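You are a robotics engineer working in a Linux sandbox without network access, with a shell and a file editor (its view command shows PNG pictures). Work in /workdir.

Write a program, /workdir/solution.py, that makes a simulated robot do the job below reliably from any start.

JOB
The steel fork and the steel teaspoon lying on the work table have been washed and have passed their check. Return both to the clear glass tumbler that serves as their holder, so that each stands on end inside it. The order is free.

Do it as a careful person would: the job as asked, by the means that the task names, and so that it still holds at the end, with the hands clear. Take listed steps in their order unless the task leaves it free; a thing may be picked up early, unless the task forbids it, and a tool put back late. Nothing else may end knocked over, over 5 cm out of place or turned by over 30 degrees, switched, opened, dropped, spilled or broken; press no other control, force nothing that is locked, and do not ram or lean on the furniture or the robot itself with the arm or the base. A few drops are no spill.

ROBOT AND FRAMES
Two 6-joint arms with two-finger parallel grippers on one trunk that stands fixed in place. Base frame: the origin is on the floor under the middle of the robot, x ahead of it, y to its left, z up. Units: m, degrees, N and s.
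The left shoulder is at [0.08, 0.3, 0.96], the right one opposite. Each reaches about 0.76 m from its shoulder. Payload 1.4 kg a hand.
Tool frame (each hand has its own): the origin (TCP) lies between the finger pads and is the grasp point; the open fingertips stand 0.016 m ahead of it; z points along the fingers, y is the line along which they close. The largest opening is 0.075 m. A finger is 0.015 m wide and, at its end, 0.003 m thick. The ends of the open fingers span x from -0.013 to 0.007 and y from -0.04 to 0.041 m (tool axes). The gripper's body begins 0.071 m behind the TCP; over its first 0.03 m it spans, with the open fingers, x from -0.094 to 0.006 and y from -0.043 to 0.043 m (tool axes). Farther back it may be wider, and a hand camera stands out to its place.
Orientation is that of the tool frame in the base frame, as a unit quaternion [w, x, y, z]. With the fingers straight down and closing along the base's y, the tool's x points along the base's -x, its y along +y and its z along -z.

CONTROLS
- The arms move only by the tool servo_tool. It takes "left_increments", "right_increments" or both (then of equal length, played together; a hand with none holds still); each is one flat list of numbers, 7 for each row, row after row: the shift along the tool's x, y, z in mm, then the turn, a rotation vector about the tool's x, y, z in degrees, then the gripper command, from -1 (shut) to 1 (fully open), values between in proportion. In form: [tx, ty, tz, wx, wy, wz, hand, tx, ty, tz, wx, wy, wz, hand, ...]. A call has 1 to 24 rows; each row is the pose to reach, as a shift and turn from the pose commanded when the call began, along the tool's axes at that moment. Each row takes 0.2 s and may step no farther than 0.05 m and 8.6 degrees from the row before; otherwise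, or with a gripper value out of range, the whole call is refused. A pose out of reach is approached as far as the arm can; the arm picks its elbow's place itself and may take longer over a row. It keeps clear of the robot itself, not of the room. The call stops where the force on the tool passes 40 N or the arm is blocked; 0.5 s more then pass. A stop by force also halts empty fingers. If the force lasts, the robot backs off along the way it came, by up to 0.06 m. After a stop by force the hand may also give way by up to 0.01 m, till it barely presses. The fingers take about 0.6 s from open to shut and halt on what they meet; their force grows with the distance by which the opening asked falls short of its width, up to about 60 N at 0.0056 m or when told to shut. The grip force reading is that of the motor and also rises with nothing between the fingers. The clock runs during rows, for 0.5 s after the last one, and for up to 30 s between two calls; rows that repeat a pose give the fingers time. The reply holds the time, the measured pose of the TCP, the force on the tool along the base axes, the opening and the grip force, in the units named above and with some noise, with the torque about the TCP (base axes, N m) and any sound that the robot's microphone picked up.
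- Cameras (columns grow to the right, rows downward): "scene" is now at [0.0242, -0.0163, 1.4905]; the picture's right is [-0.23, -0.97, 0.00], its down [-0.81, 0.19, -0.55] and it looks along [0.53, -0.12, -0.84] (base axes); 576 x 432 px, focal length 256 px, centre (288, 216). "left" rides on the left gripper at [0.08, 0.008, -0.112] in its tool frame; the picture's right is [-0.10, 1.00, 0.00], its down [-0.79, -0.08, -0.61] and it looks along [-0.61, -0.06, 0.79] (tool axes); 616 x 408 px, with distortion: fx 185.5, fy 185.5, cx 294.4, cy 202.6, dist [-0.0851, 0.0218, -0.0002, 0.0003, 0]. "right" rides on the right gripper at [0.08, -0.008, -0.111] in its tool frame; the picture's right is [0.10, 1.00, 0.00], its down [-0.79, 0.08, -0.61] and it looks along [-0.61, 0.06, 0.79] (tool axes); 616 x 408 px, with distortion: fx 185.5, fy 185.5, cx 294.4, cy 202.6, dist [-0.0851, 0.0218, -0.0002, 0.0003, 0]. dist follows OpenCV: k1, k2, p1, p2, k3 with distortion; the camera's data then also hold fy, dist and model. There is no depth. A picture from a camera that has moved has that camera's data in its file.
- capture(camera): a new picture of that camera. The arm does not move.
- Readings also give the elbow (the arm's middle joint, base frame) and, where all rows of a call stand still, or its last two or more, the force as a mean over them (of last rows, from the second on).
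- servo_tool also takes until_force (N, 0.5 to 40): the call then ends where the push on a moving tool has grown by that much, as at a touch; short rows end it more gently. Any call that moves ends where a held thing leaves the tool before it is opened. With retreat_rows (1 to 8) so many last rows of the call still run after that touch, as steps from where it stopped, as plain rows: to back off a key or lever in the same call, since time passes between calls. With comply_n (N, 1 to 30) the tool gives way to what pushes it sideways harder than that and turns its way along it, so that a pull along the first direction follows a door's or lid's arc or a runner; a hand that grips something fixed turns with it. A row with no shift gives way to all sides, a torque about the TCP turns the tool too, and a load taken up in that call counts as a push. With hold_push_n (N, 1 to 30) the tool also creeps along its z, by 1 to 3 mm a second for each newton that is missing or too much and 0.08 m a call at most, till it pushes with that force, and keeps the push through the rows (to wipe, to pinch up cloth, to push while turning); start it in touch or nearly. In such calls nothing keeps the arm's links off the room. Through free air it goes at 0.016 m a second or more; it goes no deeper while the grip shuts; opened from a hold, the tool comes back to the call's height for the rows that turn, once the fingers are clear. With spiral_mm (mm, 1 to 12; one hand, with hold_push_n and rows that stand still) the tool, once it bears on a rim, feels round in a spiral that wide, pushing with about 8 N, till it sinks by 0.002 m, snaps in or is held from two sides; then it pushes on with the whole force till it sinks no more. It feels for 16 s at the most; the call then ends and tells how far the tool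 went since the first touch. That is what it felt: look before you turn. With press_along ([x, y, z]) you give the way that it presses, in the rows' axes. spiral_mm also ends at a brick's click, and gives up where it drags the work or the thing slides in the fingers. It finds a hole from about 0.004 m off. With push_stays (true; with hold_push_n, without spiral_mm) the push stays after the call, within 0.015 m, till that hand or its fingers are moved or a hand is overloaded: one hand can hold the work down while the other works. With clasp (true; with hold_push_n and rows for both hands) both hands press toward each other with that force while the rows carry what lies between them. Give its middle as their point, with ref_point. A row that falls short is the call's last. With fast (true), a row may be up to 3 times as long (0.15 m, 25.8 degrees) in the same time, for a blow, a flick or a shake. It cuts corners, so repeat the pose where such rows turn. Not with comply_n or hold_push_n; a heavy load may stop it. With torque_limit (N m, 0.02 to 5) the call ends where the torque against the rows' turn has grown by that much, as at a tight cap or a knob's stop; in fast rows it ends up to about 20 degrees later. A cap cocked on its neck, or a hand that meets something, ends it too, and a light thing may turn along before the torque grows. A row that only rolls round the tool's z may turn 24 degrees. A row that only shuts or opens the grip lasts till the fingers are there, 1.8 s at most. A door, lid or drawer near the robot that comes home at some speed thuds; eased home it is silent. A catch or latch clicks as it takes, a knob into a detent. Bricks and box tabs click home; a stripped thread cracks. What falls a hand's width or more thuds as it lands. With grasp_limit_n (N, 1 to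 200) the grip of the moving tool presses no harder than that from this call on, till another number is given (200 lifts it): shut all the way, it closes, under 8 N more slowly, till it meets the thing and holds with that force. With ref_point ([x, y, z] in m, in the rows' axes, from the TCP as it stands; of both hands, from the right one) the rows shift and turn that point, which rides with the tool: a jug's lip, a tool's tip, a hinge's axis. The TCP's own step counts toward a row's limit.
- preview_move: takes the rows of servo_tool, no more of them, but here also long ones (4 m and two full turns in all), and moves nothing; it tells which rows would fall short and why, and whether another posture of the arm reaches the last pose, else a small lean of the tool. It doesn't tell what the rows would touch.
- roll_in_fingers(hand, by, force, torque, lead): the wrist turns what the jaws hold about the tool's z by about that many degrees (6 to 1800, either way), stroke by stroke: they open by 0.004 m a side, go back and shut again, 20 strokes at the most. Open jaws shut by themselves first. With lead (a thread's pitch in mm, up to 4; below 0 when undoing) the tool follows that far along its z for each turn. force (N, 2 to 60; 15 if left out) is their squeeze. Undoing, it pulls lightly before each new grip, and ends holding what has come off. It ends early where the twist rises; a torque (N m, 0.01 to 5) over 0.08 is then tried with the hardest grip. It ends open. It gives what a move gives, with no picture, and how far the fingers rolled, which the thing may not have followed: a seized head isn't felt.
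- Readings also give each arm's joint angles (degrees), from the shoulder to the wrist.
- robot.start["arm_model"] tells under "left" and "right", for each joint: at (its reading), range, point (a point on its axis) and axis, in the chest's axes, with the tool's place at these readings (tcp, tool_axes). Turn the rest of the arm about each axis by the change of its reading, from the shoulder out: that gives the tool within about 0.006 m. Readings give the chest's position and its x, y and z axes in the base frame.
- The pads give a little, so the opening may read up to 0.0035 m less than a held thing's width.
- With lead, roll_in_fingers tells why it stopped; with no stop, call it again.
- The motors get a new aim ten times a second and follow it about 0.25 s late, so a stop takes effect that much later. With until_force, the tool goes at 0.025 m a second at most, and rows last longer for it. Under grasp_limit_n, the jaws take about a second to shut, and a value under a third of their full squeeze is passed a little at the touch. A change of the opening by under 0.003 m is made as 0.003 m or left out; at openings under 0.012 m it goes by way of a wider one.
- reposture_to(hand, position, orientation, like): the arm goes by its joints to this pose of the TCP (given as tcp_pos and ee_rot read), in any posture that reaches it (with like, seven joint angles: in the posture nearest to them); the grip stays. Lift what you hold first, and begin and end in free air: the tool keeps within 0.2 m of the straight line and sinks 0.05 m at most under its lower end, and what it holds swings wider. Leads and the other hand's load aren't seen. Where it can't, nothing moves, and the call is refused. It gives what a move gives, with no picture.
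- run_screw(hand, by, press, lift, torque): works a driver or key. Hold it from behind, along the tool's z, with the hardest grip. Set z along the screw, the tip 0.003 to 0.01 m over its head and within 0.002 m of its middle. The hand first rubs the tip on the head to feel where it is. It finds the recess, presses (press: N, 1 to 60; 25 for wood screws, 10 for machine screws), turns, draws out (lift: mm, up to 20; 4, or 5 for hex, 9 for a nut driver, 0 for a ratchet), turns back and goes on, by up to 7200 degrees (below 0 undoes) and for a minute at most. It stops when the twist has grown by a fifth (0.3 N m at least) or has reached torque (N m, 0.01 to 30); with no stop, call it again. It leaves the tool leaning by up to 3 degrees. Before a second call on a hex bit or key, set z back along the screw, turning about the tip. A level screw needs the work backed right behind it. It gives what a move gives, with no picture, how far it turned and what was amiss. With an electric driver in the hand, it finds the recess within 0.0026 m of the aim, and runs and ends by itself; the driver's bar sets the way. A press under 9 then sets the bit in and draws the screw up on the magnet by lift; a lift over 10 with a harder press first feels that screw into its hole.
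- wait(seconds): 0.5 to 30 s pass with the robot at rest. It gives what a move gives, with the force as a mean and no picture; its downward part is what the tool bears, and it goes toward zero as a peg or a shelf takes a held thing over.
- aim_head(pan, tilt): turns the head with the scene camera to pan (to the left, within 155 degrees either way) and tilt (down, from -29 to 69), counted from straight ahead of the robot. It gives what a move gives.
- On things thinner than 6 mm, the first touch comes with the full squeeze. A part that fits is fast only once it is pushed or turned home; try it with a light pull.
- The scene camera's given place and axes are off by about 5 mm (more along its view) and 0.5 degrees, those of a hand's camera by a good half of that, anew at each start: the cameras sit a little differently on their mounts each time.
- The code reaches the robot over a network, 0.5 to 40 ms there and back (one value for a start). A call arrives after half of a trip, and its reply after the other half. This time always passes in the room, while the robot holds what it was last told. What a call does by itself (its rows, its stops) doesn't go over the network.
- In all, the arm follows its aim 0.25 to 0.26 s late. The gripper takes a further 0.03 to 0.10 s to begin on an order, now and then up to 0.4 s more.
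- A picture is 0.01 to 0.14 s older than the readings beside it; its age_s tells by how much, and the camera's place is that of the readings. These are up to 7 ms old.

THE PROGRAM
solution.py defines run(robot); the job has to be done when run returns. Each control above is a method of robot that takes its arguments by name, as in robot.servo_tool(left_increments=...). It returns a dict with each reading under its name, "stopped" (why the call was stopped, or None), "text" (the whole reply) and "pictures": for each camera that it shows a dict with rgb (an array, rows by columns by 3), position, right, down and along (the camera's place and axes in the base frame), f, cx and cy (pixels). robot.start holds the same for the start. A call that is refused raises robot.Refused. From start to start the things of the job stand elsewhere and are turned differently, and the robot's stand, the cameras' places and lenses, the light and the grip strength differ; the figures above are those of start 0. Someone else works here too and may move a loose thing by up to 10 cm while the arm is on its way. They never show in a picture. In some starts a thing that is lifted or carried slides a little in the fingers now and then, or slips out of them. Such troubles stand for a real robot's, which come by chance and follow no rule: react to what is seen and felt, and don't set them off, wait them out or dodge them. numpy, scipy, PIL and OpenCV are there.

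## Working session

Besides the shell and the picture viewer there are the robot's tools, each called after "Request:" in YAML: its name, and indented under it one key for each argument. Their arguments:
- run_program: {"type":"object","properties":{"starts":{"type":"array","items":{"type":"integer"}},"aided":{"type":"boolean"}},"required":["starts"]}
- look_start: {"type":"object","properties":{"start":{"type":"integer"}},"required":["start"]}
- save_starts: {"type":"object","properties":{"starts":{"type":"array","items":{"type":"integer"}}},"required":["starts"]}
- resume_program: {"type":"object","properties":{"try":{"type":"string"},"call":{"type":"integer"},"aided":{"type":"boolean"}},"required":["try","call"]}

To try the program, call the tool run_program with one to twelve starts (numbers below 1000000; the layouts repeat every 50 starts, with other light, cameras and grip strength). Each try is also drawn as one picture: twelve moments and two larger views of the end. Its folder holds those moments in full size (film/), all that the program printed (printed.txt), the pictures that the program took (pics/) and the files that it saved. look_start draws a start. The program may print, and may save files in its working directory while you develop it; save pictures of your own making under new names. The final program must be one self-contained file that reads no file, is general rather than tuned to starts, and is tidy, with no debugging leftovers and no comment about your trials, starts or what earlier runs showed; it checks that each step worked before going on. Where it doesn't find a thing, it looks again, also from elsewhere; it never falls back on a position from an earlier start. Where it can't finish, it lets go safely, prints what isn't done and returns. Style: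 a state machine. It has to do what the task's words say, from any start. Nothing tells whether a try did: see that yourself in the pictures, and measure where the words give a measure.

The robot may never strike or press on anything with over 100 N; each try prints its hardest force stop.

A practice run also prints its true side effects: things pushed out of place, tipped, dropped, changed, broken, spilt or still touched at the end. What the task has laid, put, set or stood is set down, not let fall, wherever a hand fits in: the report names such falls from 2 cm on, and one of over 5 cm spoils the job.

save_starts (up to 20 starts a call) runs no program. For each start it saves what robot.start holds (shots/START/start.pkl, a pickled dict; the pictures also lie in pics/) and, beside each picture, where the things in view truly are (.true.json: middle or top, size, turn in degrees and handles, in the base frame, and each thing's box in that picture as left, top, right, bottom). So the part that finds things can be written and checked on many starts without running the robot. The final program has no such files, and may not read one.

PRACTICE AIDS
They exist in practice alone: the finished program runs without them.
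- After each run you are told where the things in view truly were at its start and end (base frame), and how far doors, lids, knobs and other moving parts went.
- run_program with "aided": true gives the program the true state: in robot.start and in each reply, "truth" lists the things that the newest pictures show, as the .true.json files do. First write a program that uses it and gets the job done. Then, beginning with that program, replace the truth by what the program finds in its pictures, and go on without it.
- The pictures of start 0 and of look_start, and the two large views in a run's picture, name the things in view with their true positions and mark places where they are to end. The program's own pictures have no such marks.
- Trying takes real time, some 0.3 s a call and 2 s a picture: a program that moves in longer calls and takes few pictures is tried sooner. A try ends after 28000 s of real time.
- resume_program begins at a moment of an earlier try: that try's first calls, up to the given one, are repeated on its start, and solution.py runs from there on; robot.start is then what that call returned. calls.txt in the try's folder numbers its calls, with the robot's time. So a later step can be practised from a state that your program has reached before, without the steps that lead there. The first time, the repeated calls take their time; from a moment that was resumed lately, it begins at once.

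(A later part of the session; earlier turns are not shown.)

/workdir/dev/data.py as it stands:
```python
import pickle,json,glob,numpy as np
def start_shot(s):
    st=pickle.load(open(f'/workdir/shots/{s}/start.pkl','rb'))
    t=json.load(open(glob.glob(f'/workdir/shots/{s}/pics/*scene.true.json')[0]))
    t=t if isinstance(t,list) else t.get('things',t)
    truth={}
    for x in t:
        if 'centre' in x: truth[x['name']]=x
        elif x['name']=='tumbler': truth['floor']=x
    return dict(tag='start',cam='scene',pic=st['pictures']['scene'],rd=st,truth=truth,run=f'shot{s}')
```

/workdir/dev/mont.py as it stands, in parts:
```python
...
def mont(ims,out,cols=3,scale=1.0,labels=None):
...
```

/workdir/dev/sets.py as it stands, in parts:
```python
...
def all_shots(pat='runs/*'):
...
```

```bash
cd /workdir && cat src/50_job.py dev/spy.py dev/build.sh
```

```text
# ---------------------------------------------------------------- the job

WORK_CENTRE = np.array([0.57, 0.0, TABLE_Z])    # middle of the area that the hands can reach
WORK_SPOTS = table_spots(WORK_CENTRE, 0.3, 0.48, 0.003)
GLASS_SPOTS = table_spots(WORK_CENTRE + [0.08, 0, 0], 0.3, 0.45, 0.003)

# The least scores at which a fit is believed.
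RIM_SEEN, RIM_SIGHTED, RIM_SURE = 0.45, 0.35, 0.55
LYING_SEEN, LYING_SURE, CLOSE_SEEN, STANDING_SEEN = 0.42, 0.6, 0.35, 0.2

SCOUT_VIEWS = ((0.34, 33 * DEG), (0.42, 45 * DEG))      # distance and elevation
GRIP_FORCE = 30
EMPTY_GAP = 0.0005
FLAT_GRIP_GAP = 0.0035      # below this the handle has rolled onto its edge in the fingers
RELEASE_OPENING = 0.024
MAX_ATTEMPTS = 24           # at each piece
MAX_SETBACKS = 60


class Job:
    """The state machine: each state does one step, checks it, and returns the next state."""

    def __init__(self, robot):
        self.robot = robot
        self.hands = [Hand(robot, "left"), Hand(robot, "right")]
        self.tabletop = None
        self.glass = None           # middle of its rim
        self.glass_in_scene = None  # the same as the head camera has it
        self.places = {}            # of the pieces seen on the table
        self.in_glass = {}          # pose, relative to the rim, of each piece let go in the glass
        self.standing = set()       # pieces seen standing in the glass
        self.scouted = set()        # pieces that the hands' cameras have already looked for
        self.misses = []            # shapes and places at which a close look found nothing
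        self.attempts = dict.fromkeys(PIECES, 0)
        self.rolled_grips = 0
        self.shape = self.grasp = self.lay_place = self.hold = self.insertion = None
        self.picked_from = None     # the tool's pose when it took hold
        self.way_out = []           # poses that lead the working hand back into free air

    def run(self):
        state, setbacks = self.rise, 0
        while state:
            try:
                state = state()
            except (Setback, self.robot.Refused) as trouble:
                print(f"Setback in step '{state.__name__}': {trouble}")
                setbacks += 1
                if setbacks < MAX_SETBACKS:
                    state = self.recover
                else:
                    state = self.give_up if setbacks == MAX_SETBACKS else self.report

    # ---- helpers

    @property
    def hand(self):
        return self.grasp.hand

    def look(self, camera):
        return View(self.robot.capture(camera=camera)["pictures"][camera])

    def hand_view(self, hand):
        view = self.look(hand.name)
        view.hide_gripper(hand)
        return view

    def handles_in_glass(self, glass):
        return [glass + pose.place(shape.spine(15)) for shape, pose in self.in_glass.items()]

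    def obstacles(self):
        lines = [place.place(shape.spine(15)) for shape, place in self.places.items()
                 if shape is not self.shape]
        if self.glass is not None:
            lines += self.handles_in_glass(self.glass)
        return Obstacles(self.glass, [row for line in lines for row in spheres_around(line, 0.013)])

    def travel(self, hand, joints):
        load = self.hold.spheres() if self.hold and self.hold.hand is hand else None
        hand.follow(find_path(hand, joints, self.obstacles(), load))

    def travel_to(self, hand, pose):
        self.travel(hand, hand.joints_for(pose)[0])

    def park(self, hand):
        if np.linalg.norm(hand.pose.p - hand.forward(hand.parked).p) > 0.03:
            self.travel(hand, hand.parked)

    def back_out(self):
        while self.way_out:
            self.hand.glide(self.way_out.pop(), pace=0.01)

    def look_closely(self, place):
        """Where the working hand's camera sees the piece that is expected at this place."""
        tabletop = Tabletop(self.hand_view(self.hand), place.p, 0.06)
        seen, score = tabletop.find_near(self.shape, place)
        if score < CLOSE_SEEN:
            self.misses.append((self.shape, place))
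            raise Setback(f"the {self.shape.name} is not where it was seen")
        return lying(*seen.p[:2], azimuth_of(seen.R[:, 0]))

    def put_down(self, tool):
        """Set the held piece on the table with the tool at this pose, and let go."""
        self.travel_to(self.hand, tool.moved(HOVER * UP))
        self.way_out = [tool.moved(HOVER * UP)]
        self.hand.touch_down(tool, push=0.006)
        self.hold = None
        self.hand.set_opening(RELEASE_OPENING)
        self.back_out()

    def glass_has_moved(self):
        """Look whether the rim now shows clearly somewhere else, and if so note that."""
        view = self.look("scene")
        _, here = find_rim(view, table_spots(self.glass_in_scene, 0.003, 0.003, 0.003))
        rim, score = find_rim(view, table_spots(self.glass_in_scene, 0.15, 0.15, 0.003))
        moved = score > max(RIM_SEEN, here + 0.2)
        if moved:
            self.glass = self.glass_in_scene = rim
        return moved

    def recognise(self, shapes, find, tabletop, least):
        """The poses of those shapes that `find` sees; the better fit has first claim."""
        found, shapes = {}, list(shapes)
        while shapes:
            fits = [(*find(shape), shape) for shape in shapes]
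            pose, score, shape = max(fits, key=lambda fit: fit[1] - least(fit[2]))
            if score < least(shape):
                break
            found[shape] = pose
            tabletop.explain(shape, pose)
            shapes.remove(shape)
        return found

    def study(self, tabletop, glass):
        """Note which pieces a picture shows standing in the glass, and which lie on the table."""
        def note_standing(shapes):
            found = self.recognise(shapes, lambda shape: tabletop.find_standing(shape, glass),
                                   tabletop, lambda shape: STANDING_SEEN)
            for shape, pose in found.items():
                self.in_glass[shape] = pose.moved(-glass)
                self.standing.add(shape)

        note_standing(self.in_glass)
        for shape, place in self.misses:
            if sum(flat_distance(place.p, other.p) < 0.015 for _, other in self.misses) > 2:
                tabletop.explain(shape, place)
        lying_pieces = self.recognise(
            PIECES, lambda shape: tabletop.find_lying(shape, WORK_SPOTS), tabletop,
            lambda shape: LYING_SURE if shape in self.in_glass else LYING_SEEN)
        for shape, place in lying_pieces.items():
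            self.places.setdefault(shape, place)
            self.in_glass.pop(shape, None)
            self.standing.discard(shape)
        note_standing([shape for shape in self.unseen() if shape not in self.in_glass])

    def unseen(self):
        return [shape for shape in PIECES if shape not in self.places and shape not in self.standing]

    # ---- states

    def rise(self):
        """Lift hands that hang below the table top."""
        for hand in self.hands:
            lack = TABLE_Z + 0.09 - hand.pose.p[2]
            if lack > 0.02:
                hand.glide(hand.commanded.moved([-0.01, 0, lack]), pace=0.02)
        return self.survey

    def survey(self):
        """Take the hands aside and find the glass and the pieces with the head camera."""
        for hand in self.hands:
            self.park(hand)
        self.glass, self.shape, self.places = None, None, {}
        for pan, tilt in ((0, 48), (0, 58), (20, 45), (-20, 45)):
            self.robot.aim_head(pan=pan, tilt=tilt)
            view = self.look("scene")
            rim, score = find_rim(view, GLASS_SPOTS)
            if score > RIM_SEEN:
                self.glass = self.glass_in_scene = rim
                self.tabletop = Tabletop(view, WORK_CENTRE, 0.15)
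                self.study(self.tabletop, rim)
                break
        if self.glass is None or not self.scouted.issuperset(self.unseen()):
            return self.scout
        return self.plan

    def scout(self):
        """Look with the hands' cameras, from the sides, for what the head camera did not show."""
        self.scouted.update(self.unseen())
        for (distance, elevation), hand in itertools.product(SCOUT_VIEWS, self.hands):
            target = WORK_CENTRE + [0.08, 0, 0.09] if self.glass is None else self.glass
            hand.opening = FULL_OPENING
            self.travel_to(hand, plan_vantage(hand, target, distance, elevation, 14 * DEG, 0.0))
            view = self.hand_view(hand)
            guess = find_rim(view, GLASS_SPOTS)[0] if self.glass is None else self.glass
            give, rim, score = sight_rim(view, hand.pose, guess)
            if score > RIM_SIGHTED:
                view.pose = hand.pose @ give @ hand.pose.inverse() @ view.pose
                tabletop = Tabletop(view, rim, 0.2)
                if self.glass is None:
                    self.glass = self.glass_in_scene = rim
                    self.tabletop = tabletop
                self.study(tabletop, rim)
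            self.park(hand)
            if self.glass is not None and not self.unseen():
                break
        return self.plan

    def plan(self):
        """Choose the next piece, the grasp, and whether the piece has to be laid better first."""
        waiting = [shape for shape in PIECES
                   if shape in self.places and self.attempts[shape] < MAX_ATTEMPTS]
        if not waiting:
            return self.finish
        self.shape = shape = waiting[0]
        self.attempts[shape] += 1
        self.scouted.discard(shape)
        obstacles = self.obstacles()
        places = lying(*grid(np.arange(0.34, 0.66, 0.03), spread(0.39, 0.03),
                             np.arange(0, 360, 15) * DEG))
        points = places.place(shape.spine(7))
        free = (self.tabletop.room(points).min(-1) > 0.06) & (obstacles.off_things(points, 0) > 0.04)
        self.grasp, self.lay_place = plan_grasp(self.hands, shape, self.places[shape], places[free],
                                                obstacles, self.handles_in_glass(self.glass))
        return self.approach

    def approach(self):
        """Hover over the piece and find it again with the hand's camera."""
        for hand in self.hands:
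            if hand is not self.hand:
                self.park(hand)
        expected = self.places[self.shape]
        self.hand.opening = GRASP_OPENING
        self.travel_to(self.hand, (expected @ self.grasp.tool).moved(HOVER * UP))
        self.places[self.shape] = place = self.look_closely(expected)
        as_planned = (flat_distance(place.p, expected.p) < 0.035
                      and place.R[:, 0] @ expected.R[:, 0] > math.cos(12 * DEG)
                      and self.grasp.cost(place[None], self.obstacles(), 0.0)[0] < np.inf)
        return self.pinch if as_planned else self.plan

    def pinch(self):
        """Set the fingertips on the table astride the handle, close them and lift."""
        hand, grasp, place = self.hand, self.grasp, self.places[self.shape]
        slack = 0.005 if self.lay_place is None else 0.009
        for tries_left in (2, 1, 0):
            goal = place @ grasp.tool
            self.way_out = [goal.moved(HOVER * UP)]
            hand.settle(self.way_out[0])
            hand.touch_down(goal.moved(grasp.open_dip * UP), push=0.004)
            hand.glide(hand.commanded.moved((hand.lag - 0.0025) * UP))
            felt_height = hand.pose.p[2] - goal.p[2] - grasp.open_dip
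            place = self.look_closely(place.moved(felt_height * UP))
            along, across, _ = (hand.pose.p - (place @ grasp.tool).p) @ place.R
            if max(abs(along), abs(across)) < slack * (1 if tries_left else 1.6):
                break
            if not tries_left or grasp.cost(place[None], self.obstacles(), 0.0)[0] == np.inf:
                self.places[self.shape] = place
                self.back_out()
                return self.plan
            self.back_out()

        hand.set_opening(0.0, rows=5, sink=grasp.open_dip, grasp_limit_n=GRIP_FORCE)
        self.picked_from = goal
        self.hold = Hold(hand, self.shape, grasp.station - along,
                         grasp.tool.moved([along, 0, 0]).inverse(), IDENTITY)
        self.back_out()
        if hand.gap < EMPTY_GAP:
            raise Setback(f"the {self.shape.name} is not in the fingers")
        if self.lay_place is not None:
            return self.lay
        if hand.gap < FLAT_GRIP_GAP and self.rolled_grips < 3:
            self.rolled_grips += 1
            raise Setback(f"the {self.shape.name} has rolled in the fingers")
        return self.sight

    def lay(self):
        """Lay the piece where it can be taken for standing up."""
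        self.put_down(self.lay_place @ self.hold.piece.inverse())
        return self.survey

    def sight(self):
        """Find the rim with the holding hand's camera, which shares the fingers' errors."""
        hand, fits = self.hand, []
        for side, elevation in ((1, 32 * DEG), (-1, 32 * DEG), (1, 44 * DEG)):
            self.travel_to(hand, plan_vantage(hand, self.glass, 0.225, elevation, 4 * DEG,
                                              side * hand.side * 26 * DEG))
            fits.append(sight_rim(self.hand_view(hand), hand.pose, self.glass))
            if fits[-1][2] > RIM_SURE:
                break
            if self.glass_has_moved():
                return self.sight
        give, rim, score = max(fits, key=lambda fit: fit[2])
        if score < RIM_SIGHTED:
            raise Setback("the hand's camera does not show the rim")
        self.hold.give, self.glass = give, rim
        self.insertion = plan_insertion(self.hold, rim, self.handles_in_glass(rim))
        if self.insertion is None:
            raise Setback(f"the {self.shape.name} cannot be stood in the glass from this grasp")
        return self.insert

    def insert(self):
        """Lower the head through the middle of the mouth and down to the glass's floor."""
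        hand, insertion = self.hand, self.insertion
        self.travel_to(hand, insertion.above)
        hand.settle(insertion.above)
        if self.glass_has_moved():
            return self.sight
        correction, free_lag = hand.commanded.p - insertion.above.p, hand.lag
        for pose in (insertion.entered, insertion.inside.moved(0.012 * UP)):
            self.way_out.append(hand.commanded)
            aim = pose.moved(correction)
            hand.glide(aim if hand.spare_reach(aim) > 0 else pose, pace=0.008)
            if hand.lag - free_lag > 0.014:
                raise Setback(f"the {self.shape.name} met something on its way down")
        hand.settle(insertion.inside, most=0.01)
        if hand.gap < EMPTY_GAP:
            raise Setback(f"the {self.shape.name} is no longer in the fingers")
        return self.release

    def release(self):
        """Let go, and draw the fingers off the handle."""
        hand, hold = self.hand, self.hold
        self.in_glass[self.shape] = (hand.pose @ hold.give @ hold.piece).moved(-self.glass)
        back = -unit(hand.pose.R[:, 2] * [1, 1, 0])
        self.hold = None
        self.way_out = [hand.commanded.moved(0.06 * UP + 0.12 * back),
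                        hand.commanded.moved(0.015 * UP + 0.016 * back)]
        hand.set_opening(RELEASE_OPENING)
        self.back_out()
        return self.survey

    def recover(self):
        """Bring the hand back into free air, and what it still holds back onto the table."""
        if self.grasp is None:
            return self.rise
        if self.hand.gap < EMPTY_GAP:
            self.hold = None
        if self.hold is None and self.hand.opening < RELEASE_OPENING:
            self.hand.set_opening(RELEASE_OPENING)
        self.back_out()
        if self.hold:
            self.put_down(self.picked_from)
        return self.survey

    def give_up(self):
        self.recover()
        return self.finish

    def finish(self):
        for hand in self.hands:
            self.park(hand)
        return self.report

    def report(self):
        for shape in PIECES:
            if shape in self.standing:
                print(f"The {shape.name} stands in the glass.")
            elif shape in self.in_glass:
                print(f"Not confirmed: the {shape.name} was let go in the glass but is not seen there.")
            else:
                print(f"Not done: the {shape.name} is not in the glass.")


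def run(robot):
    Job(robot).run()
import pickle, time
np.set_printoptions(precision=4,suppress=True,linewidth=200)
class Spy:
    def __init__(s,robot):
        s.r=robot; s.start=robot.start; s.Refused=robot.Refused; s.log=[('start',{},robot.start)]; s.truth={}; s.note(robot.start); s.f=open('calls_log.txt','w'); s.n=0
    def note(s,r):
        for t in r.get('truth',[]):
            if 'centre' in t: s.truth[t['name']]=t
            elif t['name']=='tumbler': s.truth['floor']=t
    def __getattr__(s,k):
        def f(**kw):
            r=getattr(s.r,k)(**kw); s.note(r); s.n+=1; s.log.append((k,kw,r))
            h='left' if 'left_increments' in kw else 'right'
            if k=='servo_tool': print(s.n,h,len(kw[h+'_increments'])//7,r['time'],r[h+'_tcp_pos'],r[h+'_wrist_force'],r[h+'_width'],r[h+'_finger_force'],r['stopped'],[(a,b) for a,b in r.items() if 'reach' in a or 'heard' in a],[(n[0],t['centre'],t['yaw'],t['tilt'],t['foot_top_z']) for n,t in s.truth.items() if n in('fork','teaspoon')],s.truth.get('floor',{}).get('top'),file=s.f,flush=True)
            else: print(s.n,k,kw,file=s.f,flush=True)
            if k=='servo_tool' and (r['stopped'] or 'heard' in r or any('reach' in a for a in r)): print('   !!',s.n,r['stopped'],r.get('heard'),[b for a,b in r.items() if 'reach' in a])
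            return r
        return f
def run(robot):
    robot=Spy(robot)
    try: job(robot)
    finally: pickle.dump(robot.log,open('log.pkl','wb'))
cd /workdir; python - <<'P'
import glob
parts=[open(f).read().strip('\n') for f in sorted(glob.glob('src/*.py'))]
open('dev/m.py','w').write('\n\n\n'.join(parts)+'\n')
P
```

```bash
cd /workdir && cat dev/t20.py dev/sets.py dev/pics.py dev/t17.py dev/mont.py; cat dev/aided_job.py; ls runs runs/013*
```

```text
from sets import *
import time
rng=np.random.default_rng(0)
for s in starts():
    hands=[hand_of(s,'left'),hand_of(s,'right')]; g=np.r_[s['truth']['floor']['top'][:2],RIM_Z]; out=f"{s['id']} {g[:2]}"
    for h in hands:
        try:
            vs=[plan_vantage(h,g,0.225,e*DEG,4*DEG,sd*h.side*26*DEG) for sd,e in((1,32),(-1,32),(1,44))]+[plan_vantage(h,g,d,e,14*DEG,0) for d,e in SCOUT_VIEWS]
            eyes=[v.place(CAMERA_IN_TOOL[None])[0]-g for v in vs]
            out+=f" {h.name[0]}:"+' '.join(f"{np.linalg.norm(e)*100:.0f}/{np.arcsin(unit(e)[2])/DEG:.0f}" for e in eyes)
        except Setback as e: out+=' '+str(e)
        for sh in PIECES:
            G=list(stand_grasps(h,sh,g,[]))
            if not G: out+=' -'; continue
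            gr,c=min(G,key=lambda x:x[1]+x[0].awkwardness); n=0
            for dr in(0.0,0.012,0.024):
                for pe in(-3,2,7):
                    R=turn([0,pe*DEG,0]); hold=Hold(h,sh,sh.stand_at,gr.tool.inverse(),Pose(WRIST_PIVOT-R@WRIST_PIVOT,R))
                    n+=plan_insertion(hold,g+dr*unit((g-h.base)*[1,1,0]),[]) is not None
            out+=f" [{c:.1f} {n}]"
    print(out,flush=True)
import sys,glob,pickle,os; sys.path.insert(0,'/workdir/dev')
from pics import shots
from data import start_shot
from mont import mont
from m import *
np.set_printoptions(precision=4,suppress=True,linewidth=200)
class Stub:
    def __init__(s,rd): s.start=rd
def hand_of(s,name=None): return Hand(Stub(s['rd']),name or s['cam'])
def all_shots(pat='runs/*'):
    out=[]
    for run in sorted(glob.glob('/workdir/'+pat)):
        if os.path.exists(run+'/log.pkl'):
            try: S=shots(run)
            except Exception as e: continue
            for i,x in enumerate(S):
                if 'tag' in x: x['id']=f"{run.split('/')[-1].replace('_start','s')}:{i}"; out.append(x)
    return out
def starts():
    out=[start_shot(s) for s in range(50)]
    for x in out: x['id']=x['run']
    return out
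SH={'fork':FORK,'teaspoon':SPOON}
def tplace(s,sh): t=s['truth'][sh.name]; return lying(t['centre'][0],t['centre'][1],t['yaw']*DEG)
def is_lying(s,sh): t=s['truth'].get(sh.name); return t and t['foot_top_z'][1]<0.93 and t['foot_top_z'][0]<0.903
def grey(a,k=1): return np.clip(a*k*255,0,255).astype(np.uint8)
def draw(im,v,pts,col,k=1,off=(0,0)):
    p=((v.pixels(pts)+0.5-off)*k*16).astype(np.int32); cv2.polylines(im,[p],False,col,1,cv2.LINE_AA,4)
def outl(sh,pl):
    o=sh.outline(40); return pl.place(np.r_[o[:,0],o[::-1,2],o[:1,0]])
import pickle,glob,sys,cv2,numpy as np
def shots(run):
    L=pickle.load(open(run+'/log.pkl','rb')); out=[]; mark={}; rd=L[0][2]; truth={}
    for k,kw,r in L:
        if k=='mark': mark=kw; continue
        for t in r.get('truth',[]):
            if 'centre' in t: truth[t['name']]=t
            elif t['name']=='tumbler': truth['floor']=t
        if 'left_tcp_pos' in r: rd=r
        if k=='capture':
            c=kw['camera']; out.append(dict(mark,cam=c,pic=r['pictures'][c],rd=rd,truth=dict(truth),run=run))
    return out
if __name__=='__main__':
    sys.path.insert(0,'dev'); from mont import mont
    tags=sys.argv[1].split(','); ims=[];lb=[]
    for run in sys.argv[2:]:
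        for i,s in enumerate(shots(run)):
            if s['tag'] in tags: ims.append(s['pic']['rgb'][...,::-1].copy()); lb.append(f"{run[-7:]} {i} {s['tag']} {s['cam']}")
    mont(ims[:12],'dev/v.png',3,1.0,lb)
from sets import *
import time
A=all_shots(sys.argv[1]); ims=[];lb=[]; glass=None
for i,s in enumerate(A):
    if s['tag']=='survey' and s['cam']=='scene': last=s
    if s['tag'] in('look','stood') and s['cam']!='scene':
        glass,_=find_rim(View(last['pic']),table_spots((0.65,0),0.3,0.42,0.003))
        v=View(s['pic']); h=hand_of(s); t0=time.time(); E,g,sc=sight_rim(v,h.pose,glass); out=''; tg=np.r_[s['truth']['floor']['top'][:2],RIM_Z]
        if s['tag']=='look':
            sh=SH[s['shape']]; P=Pose(*s['piece'])
            for x in A[i:i+4]:
                if x['tag'] in('look','aim','inside') and (x['cam']!='scene' or x['tag']=='aim'):
                    c=(hand_of(x,s['cam']).pose@E@P).place(np.array([[0,0,0.011 if sh is FORK else 0.007]]))[0]
                    out+=' '+x['tag']+str((1000*((x['truth'][sh.name]['centre']-tg)-(c-g))).round())
        print(s['id'],s['tag'],'%.2f'%sc,(rotation_vector(E.R)/DEG).round(1),'g',((g-tg)[:2]*1000).round(),out,'%.1fs'%(time.time()-t0))
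        im=cv2.resize(s['pic']['rgb'][:160,150:450,::-1],None,fx=1,fy=1); r=(h.pose@E.inverse()@h.pose.inverse()).place(g+ring(16))
        for p in v.pixels(r): cv2.circle(im,(int(round(p[0]-150)),int(round(p[1]))),1,(0,200,0),-1)
        ims.append(im); lb.append(s['id'])
k=int(sys.argv[2]) if len(sys.argv)>2 else 0
mont(ims[k:k+24],'v.png',4,1.4,lb[k:])
import sys,cv2,numpy as np,glob
def mont(ims,out,cols=3,scale=1.0,labels=None):
    ims=[cv2.resize(i,None,fx=scale,fy=scale,interpolation=cv2.INTER_CUBIC if scale>1 else cv2.INTER_AREA) if scale!=1 else i.copy() for i in ims]
    H=max(i.shape[0] for i in ims);W=max(i.shape[1] for i in ims)
    rows=(len(ims)+cols-1)//cols; M=np.zeros((rows*H,min(cols,len(ims))*W,3),np.uint8)
    for k,i in enumerate(ims):
        if i.ndim==2: i=cv2.cvtColor(i,cv2.COLOR_GRAY2BGR)
        if labels: cv2.putText(i,str(labels[k]),(4,14),0,0.5,(0,255,0),1)
        M[k//cols*H:k//cols*H+i.shape[0],k%cols*W:k%cols*W+i.shape[1]]=i
    cv2.imwrite(out,M)
if __name__=='__main__':
    fs=sys.argv[3:]; mont([cv2.imread(f) for f in fs],'/workdir/dev/v.png',int(sys.argv[1]),float(sys.argv[2]),[f.split('/')[-1] for f in fs])
import pickle, time
np.set_printoptions(precision=4,suppress=True,linewidth=200)
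class Spy:
    def __init__(s,robot):
        s.r=robot; s.start=robot.start; s.Refused=robot.Refused; s.log=[('start',{},robot.start)]; s.truth={}; s.note(robot.start); s.f=open('calls_log.txt','w'); s.n=0
    def note(s,r):
        for t in r.get('truth',[]):
            if 'centre' in t: s.truth[t['name']]=t
            elif t['name']=='tumbler': s.truth['floor']=t
    def __getattr__(s,k):
        def f(**kw):
            r=getattr(s.r,k)(**kw); s.note(r); s.n+=1; s.log.append((k,kw,r))
            h='left' if 'left_increments' in kw else 'right'
            if k=='servo_tool': print(s.n,h,len(kw[h+'_increments'])//7,r['time'],r[h+'_tcp_pos'],r[h+'_wrist_force'],r[h+'_width'],r[h+'_finger_force'],r['stopped'],[(a,b) for a,b in r.items() if 'reach' in a or 'heard' in a],[(n[0],t['centre'],t['yaw'],t['tilt'],t['foot_top_z']) for n,t in s.truth.items() if n in('fork','teaspoon')],s.truth.get('floor',{}).get('top'),file=s.f,flush=True)
            else: print(s.n,k,kw,file=s.f,flush=True)
            if k=='servo_tool' and (r['stopped'] or 'heard' in r or any('reach' in a for a in r)): print('   !!',s.n,r['stopped'],r.get('heard'),[b for a,b in r.items() if 'reach' in a])
            return r
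        return f
def run(robot):
    robot=Spy(robot)
    try: job(robot)
    finally: pickle.dump(robot.log,open('log.pkl','wb'))
def job(robot):
    hands=[Hand(robot,'left'),Hand(robot,'right')]; T=robot.truth
    def mark(tag,**kw): robot.log.append(('mark',dict(tag=tag,**kw),{}))
    def cap(c,tag,**kw): mark(tag,**kw); robot.capture(camera=c)
    def glass(): return np.array(T['floor']['top'])
    def place(sh): t=T[sh.name]; return lying(t['centre'][0],t['centre'][1],t['yaw']*DEG)
    def line(sh):
        t=T[sh.name]; c=np.array(t['centre']); d=unit(c-t['handles'][0]); return c+np.linspace(.5,-.5,15)[:,None]*sh.length*d
    done=[]
    def obst(sh):
        sp=[spheres_around(line(o),0.012) for o in (SPOON,FORK) if o is not sh]
        return Obstacles(glass(),np.concatenate(sp))
    def go(h,q,sh,hold=None):
        p=find_path(h,q,obst(sh),hold.spheres() if hold else None)
        if p is None: raise Setback('no path')
        return h.follow(p)
    for h in hands:
        if h.pose.p[2]<0.97: h.glide(h.commanded.moved(np.array([-0.01,0,0.99-h.pose.p[2]])),pace=0.02)
        go(h,h.parked,None)
    robot.aim_head(pan=0,tilt=48)
    edge=T.get('cutlery drawer',T.get('utensil drawer'))['handles'][0][0]+0.02; left=T['utensil drawer']['handles'][0][1]+0.92 if 'utensil drawer' in T else 0.27
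    for sh in (SPOON,FORK):
      for it in range(14):
        cap('scene','survey'); pl=place(sh); ob=obst(sh)
        x,y,hd=grid(np.arange(0.34,0.66,0.03),spread(0.39,0.03),np.arange(24)*15*DEG); LP=lying(x,y,hd)
        pts=LP.place(sh.points(np.linspace(0,sh.length,5)))
        ok=(pts[...,0]>edge+0.05).all(-1)&(pts[...,1]<left-0.05).all(-1)&~((pts[...,0]>edge+0.19)&((pts[...,1]>left-0.27)|(pts[...,1]<left-0.62))).any(-1)&(ob.off_things(pts,0)>0.04)
        t0=time.time(); standing=[line(o) for o in done]
        g,lay=plan_grasp(hands,sh,pl,LP[ok],ob,standing); h=g.hand; o=hands[hands[0] is h]
        print(sh.name,'at',pl.p,round(azimuth_of(pl.R[:,0])/DEG),h.name,'z',g.tool.R[:,2].round(2),'side',round(g.tool.R[0,0]),'lay',None if lay is None else (lay.p,round(azimuth_of(lay.R[:,0])/DEG)),'%.1fs'%(time.time()-t0))
        h.opening=GRASP_OPENING
        go(h,h.joints_for((pl@g.tool).moved(HOVER*UP))[0],sh); cap(h.name,'hover',shape=sh.name,station=g.station)
        p2=place(sh)
        if np.linalg.norm(p2.p-pl.p)>0.01: print('  moved',p2.p-pl.p); go(h,h.parked,sh); continue
        tgt=pl@g.tool
        h.settle(tgt.moved(HOVER*UP))
        ok=h.touch_down(tgt.moved(g.open_dip*UP),0.004); zc=h.pose.p[2]-tgt.p[2]
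        h.glide(h.commanded.moved((h.pose.p[2]-h.commanded.p[2]-0.0025)*UP))
        h.set_opening(0,rows=5,sink=g.open_dip,grasp_limit_n=30); w=h.gap
        st=h.glide(tgt.moved(HOVER*UP),pace=0.008); t=T[sh.name]
        print('  touch',ok,'zc %.1f'%(zc*1000),'w',w,h.gap,'tilt',t['tilt'],t['foot_top_z'])
        if st or h.gap<0.0005 or (lay is None and h.gap<0.0035):
            if not st and h.gap>0.0003: h.glide(tgt.moved(0.004*UP))
            h.set_opening(GRASP_OPENING); h.glide(tgt.moved(HOVER*UP)); go(h,h.parked,sh); continue
        cap(h.name,'lifted',shape=sh.name,station=g.station)
        hold=Hold(h,sh,g.station,g.tool.inverse(),np.zeros(3))
        if lay is not None:
            tg=lay@g.tool; st=go(h,h.joints_for(tg.moved(HOVER*UP))[0],sh,hold)
            if not st:
                ok=h.touch_down(tg,0.006); t=T[sh.name]; print('  lay',ok,t['tilt'],t['foot_top_z'])
            h.set_opening(0.024); h.glide(tg.moved(HOVER*UP)); t=T[sh.name]; print('  laid',t['centre'],t['yaw'],t['tilt'])
            go(h,h.parked,None); continue
        standing=[]
        ins=plan_insertion(hold,glass(),standing); back=-0.13*unit((glass()-h.base)*[1,1,0]); g0=glass()
        look=plan_lookout(hold,glass(),ins,h.side*(1 if sh is FORK else -1))
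        st=go(h,h.joints_for(look)[0],sh,hold)
        def offs():
            nom=(h.pose@g.tool.inverse()).place(np.array([[0,0,0.011 if sh is FORK else 0.007]]))[0]; return h.pose.R.T@(T[sh.name]['centre']-nom)
        kw=dict(shape=sh.name,hand=h.name,station=g.station,piece=(g.tool.inverse().p,g.tool.inverse().R))
        if not st:
            cap(h.name,'look',**kw); cap('scene','look',**kw); dl=offs()
            hold=Hold(h,sh,g.station,g.tool.inverse().moved(dl),dl); ins=plan_insertion(hold,glass(),standing)
            print('  offset',(dl*1000).round(0),'cost %.2f'%ins.cost,'q',(h.joints_for(ins.inside)[0]/DEG).round(0),'glass',((glass()-g0)*1000).round(0))
            up=max(0,ins.above.p[2]-h.commanded.p[2])
            st=h.glide(Pose(h.commanded.p+up*UP,ins.above.R),pace=0.02) or h.settle(ins.above)
        if st: h.set_opening(GRASP_OPENING); go(h,h.parked,None); continue
        cap('scene','aim',**kw); print('  aim change',((offs()-dl)*1000).round(0),'glass',((glass()-g0)*1000).round(0))
        if np.linalg.norm(glass()-g0)>0.01: ins=plan_insertion(hold,glass(),standing); h.settle(ins.above); g0=glass()
        st=h.glide(ins.inside.moved(0.02*UP),pace=0.01); st=st or h.settle(ins.inside); t=T[sh.name]
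        print('  inside',st,'miss',((h.pose.p-ins.inside.p)*1000).round(0),'change',((offs()-dl)*1000).round(0),'rel',((t['centre']-glass())*1000).round(0),t['tilt'],t['foot_top_z'],'glass',((glass()-g0)*1000).round(0))
        cap(h.name,'inside',**kw)
        h.set_opening(0.024); t=T[sh.name]
        h.glide(h.commanded.moved(0.015*UP+0.12*back),pace=0.008); h.glide(h.commanded.moved(0.03*UP+0.6*back))
        h.glide(look,pace=0.02); cap(h.name,'stood',shape=sh.name)
        done.append(sh); go(h,h.parked,None); cap('scene','stood',shape=sh.name)
        for d in done:
            t=T[d.name]; print('  final',d.name,((t['centre']-glass())*1000).round(0),t['foot_top_z'],'glass',((glass()-g0)*1000).round(0),'lean',round(np.arccos(unit(line(d)[-1]-line(d)[0])[2])/DEG))
        break
runs:
004_start0
005_start0
006_start0
007_start2
008_start4
009_start0
009_start18
009_start8
010_start8
011_start2
012_start35
012_start4
013_start1
013_start20
013_start28
013_start3
013_start5
013_start7

runs/013_start1:
calls.txt
calls_log.txt
film
film.png
log.pkl
pics
printed.txt
solution.py

runs/013_start20:
calls.txt
calls_log.txt
film
film.png
log.pkl
pics
printed.txt
solution.py

runs/013_start28:
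calls.txt
calls_log.txt
film
film.png
log.pkl
pics
printed.txt
solution.py

runs/013_start3:
calls.txt
calls_log.txt
film
film.png
log.pkl
pics
printed.txt
solution.py

runs/013_start5:
calls.txt
calls_log.txt
film
film.png
log.pkl
pics
printed.txt
solution.py

runs/013_start7:
calls.txt
calls_log.txt
film
film.png
log.pkl
pics
printed.txt
solution.py
```

```bash
cd /workdir && grep -n "def plan_lookout" -A22 solution.py; cd dev && python t17.py 'runs/01[23]*' 2>&1 | grep look
```

```text
540:def plan_lookout(hold, glass, insertion, side):
541-    """A pose short of the glass from which the hand's camera sees the rim beside the piece."""
542-    azimuth = azimuth_of(insertion.above.R[:, 2])
543-    pitch = np.clip(-math.asin(insertion.above.R[2, 2]), 16 * DEG, 28 * DEG)
544-    axes = aimed(azimuth, pitch)
545-    eye = (np.r_[glass[:2], RIM_Z] - SIGHT_DISTANCE * axes[:, 2] + 0.055 * side * axes[:, 1])
546-    return Pose(eye - axes @ CAMERA_IN_TOOL, axes)
547-import pickle, time
548-np.set_printoptions(precision=4,suppress=True,linewidth=200)
549-class Spy:
550-    def __init__(s,robot):
551-        s.r=robot; s.start=robot.start; s.Refused=robot.Refused; s.log=[('start',{},robot.start)]; s.truth={}; s.note(robot.start); s.f=open('calls_log.txt','w'); s.n=0
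552-    def note(s,r):
553-        for t in r.get('truth',[]):
554-            if 'centre' in t: s.truth[t['name']]=t
555-            elif t['name']=='tumbler': s.truth['floor']=t
556-    def __getattr__(s,k):
557-        def f(**kw):
558-            r=getattr(s.r,k)(**kw); s.note(r); s.n+=1; s.log.append((k,kw,r))
559-            h='left' if 'left_increments' in kw else 'right'
560-            if k=='servo_tool': print(s.n,h,len(kw[h+'_increments'])//7,r['time'],r[h+'_tcp_pos'],r[h+'_wrist_force'],r[h+'_width'],r[h+'_finger_force'],r['stopped'],[(a,b) for a,b in r.items() if 'reach' in a or 'heard' in a],[(n[0],t['centre'],t['yaw'],t['tilt'],t['foot_top_z']) for n,t in s.truth.items() if n in('fork','teaspoon')],s.truth.get('floor',{}).get('top'),file=s.f,flush=True)
561-            else: print(s.n,k,kw,file=s.f,flush=True)
562-            if k=='servo_tool' and (r['stopped'] or 'heard' in r or any('reach' in a for a in r)): print('   !!',s.n,r['stopped'],r.get('heard'),[b for a,b in r.items() if 'reach' in a])
013s1:5 look 0.66 [-3.7 -1.8 -2. ] g [ 2. 10.]  look[-3.  2. -5.] aim[-2.  2. -6.] inside[-3.  2. -5.] 0.1s
013s1:14 look 0.53 [0.8 4.  2.4] g [-16.  -2.]  look[-0. -6.  5.] aim[-4. -5.  7.] inside[-3. -5.  7.] 0.1s
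013s20:6 look 0.78 [-0.3  4.3 -3.6] g [-9. -2.]  look[ 4. -1. -4.] aim[ 2.  2. -4.] inside[ 2.  2. -4.] 0.1s
013s20:18 look 0.40 [-1.1  1.8  0.2] g [ 20. -15.]  look[ 25. -19.  -5.] aim[ 27. -19.  -5.] inside[ 27. -19.  -5.] 0.1s
013s28:3 look 0.81 [ 1.4 -1.8 -1.4] g [ 9. -1.]  look[-2.  3.  2.] aim[-6.  6.  3.] inside[-7.  6.  1.] 0.1s
013s28:12 look 0.60 [-0.6 -1.9 -1.6] g [9. 8.]  look[-1.  6. -2.] aim[ 1. -0. -1.] inside[ 1.  0. -2.] 0.1s
013s3:6 look 0.71 [ 0.8 -2.5 -0.6] g [10. -1.]  look[-3.  2.  4.] aim[-2.  5.  4.] inside[-3.  3.  4.] 0.1s
013s3:18 look 0.41 [-4.5  6.7 -1.4] g [5. 9.]  look[ 16.  -3. -13.] aim[ 20.  -5. -13.] inside[ 20.  -4. -11.] 0.1s
013s5:9 look 0.42 [-1.2  0.2 -3.8] g [22.  9.]  look[ 26.   4. -10.] aim[ 25.   8. -11.] inside[ 25.   7. -11.] 0.1s
013s5:26 look 0.52 [-1.7 -3.1 -0.2] g [14.  5.]  look[-1. -1.  1.] aim[-3. -0.  2.] inside[-3. -0.  2.] 0.1s
013s7:3 look 0.56 [2.8 1.9 1.8] g [11. -9.]  look[16. -5.  1.] aim[13. -2.  1.] inside[13. -3.  1.] 0.2s
013s7:12 look 0.52 [-0.4  0.4  1.6] g [-1.  0.]  look[-1. -4.  1.] aim[-3. -5. -0.] inside[-3. -4. -1.] 0.1s
```

View /workdir/dev/v.png

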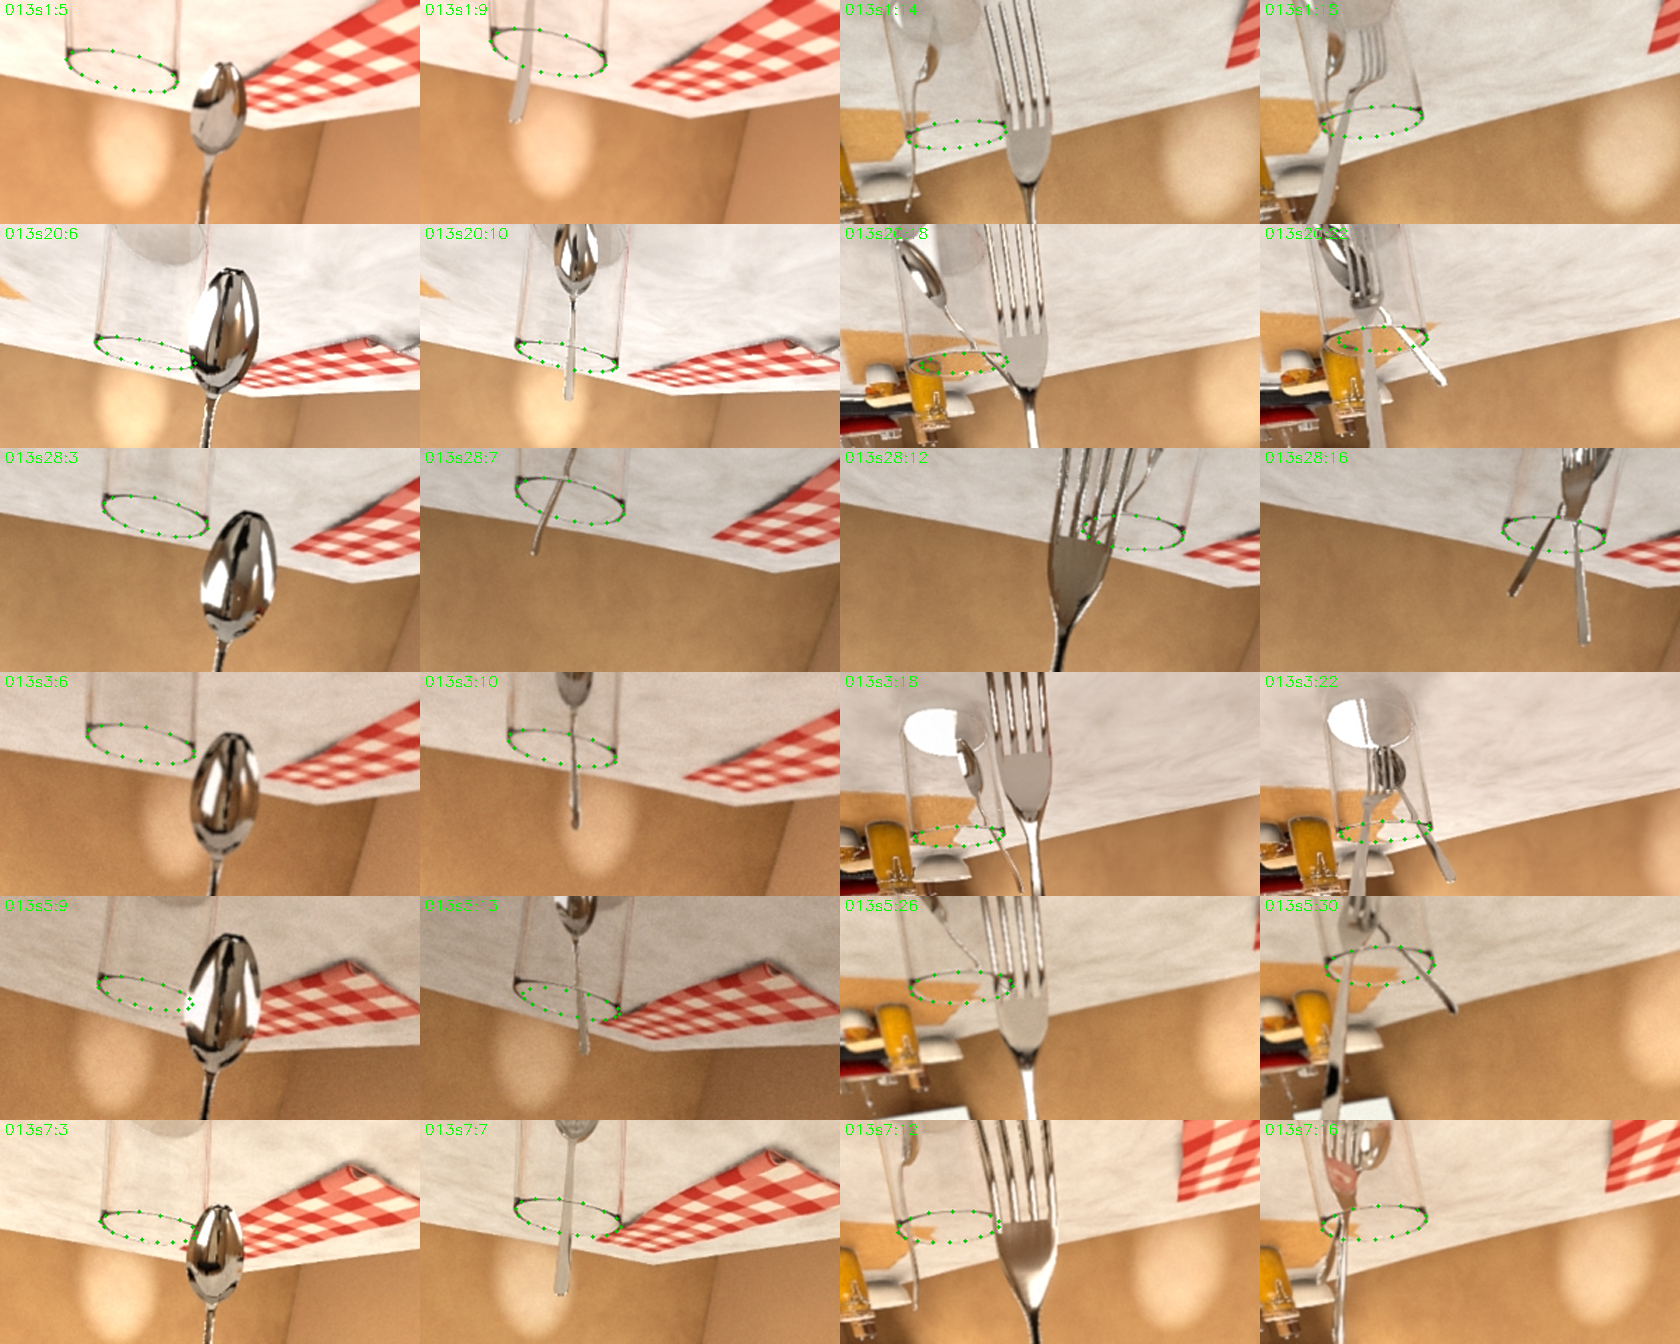

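```bash
cd /workdir/dev && cat > t21.py <<'E'
from sets import *
A=all_shots('runs/013*'); ims=[];lb=[]
for i,s in enumerate(A):
    if s['id'] in('013s20:6','013s20:18','013s3:18','013s5:9','013s7:3','013s1:14','013s28:3','013s3:6'):
        ims.append(s['pic']['rgb'][:125,185:325,::-1].copy()); lb.append(s['id'])
mont(ims,'v.png',4,3.2,lb)
print(A[0]['truth'])
E
python t21.py; cat ../shots/0/pics/*scene*.true.json | head -c 1500
```

```text
{'fork': {'name': 'fork', 'centre': [0.469, 0.033, 0.911], 'size': [0.195, 0.025, 0.022], 'yaw': 19.0, 'tilt': 0, 'foot_top_z': [0.9, 0.922], 'handles': [[0.443, 0.024, 0.907]]}, 'floor': {'name': 'tumbler', 'top': [0.736, -0.029, 0.912], 'size': [0.049, 0.049], 'yaw': -67.0}, 'teaspoon': {'name': 'teaspoon', 'centre': [0.408, -0.141, 0.907], 'size': [0.14, 0.029, 0.014], 'yaw': -43.0, 'tilt': 0, 'foot_top_z': [0.9, 0.914], 'handles': [[0.394, -0.128, 0.907]]}, 'cutlery drawer': {'name': 'cutlery drawer', 'centre': [0.556, 0.077, 0.768], 'handles': [[0.336, 0.077, 0.793]], 'moves': 'slides', 'axis': [-1.0, 0.0, 0.0], 'now': 0.0, 'shut_open': [0.0, 0.34]}, 'utensil drawer': {'name': 'utensil drawer', 'centre': [0.556, -0.5, 0.768], 'handles': [[0.336, -0.5, 0.793]], 'moves': 'slides', 'axis': [-1.0, 0.0, 0.0], 'now': 0.0, 'shut_open': [0.0, 0.34]}}
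{"time_s": 0.0, "things": [{"name": "fork", "centre": [0.432, -0.012, 0.911], "size": [0.195, 0.025, 0.022], "yaw": -110.0, "tilt": 0, "foot_top_z": [0.9, 0.922], "handles": [[0.441, 0.014, 0.907]], "box": [214, 206, 285, 217]}, {"name": "tumbler", "top": [0.61, -0.175, 0.912], "size": [0.049, 0.049], "yaw": 93.0}, {"name": "teaspoon", "centre": [0.413, -0.211, 0.907], "size": [0.14, 0.029, 0.014], "yaw": -147.0, "tilt": 0, "foot_top_z": [0.9, 0.914], "handles": [[0.429, -0.2, 0.907]], "box": [302, 189, 334, 215]}, {"name": "tumbler", "centre": [0.61, -0.175, 0.946], "size": [0.08, 0.078, 0.092], "yaw": 93.0, "tilt": 0, "foot_top_z": [0.9, 0.992], "box": [278, 124, 306, 164]}, {"name": "cutlery drawer", "centre": [0.556, 0.027, 0.768], "handles": [[0.336, 0.027, 0.793]], "moves": "slides", "axis": [-1.0, 0.0, 0.0], "now": 0.0, "shut_open": [0.0, 0.34], "box": [146, 232, 329, 278]}, {"name": "utensil drawer", "centre": [0.556, -0.55, 0.768], "handles": [[0.336, -0.55, 0.793]], "moves": "slides", "axis": [-1.0, 0.0, 0.0], "now": 0.0, "shut_open": [0.0, 0.34], "box": [339, 206, 448, 238]}]}
```

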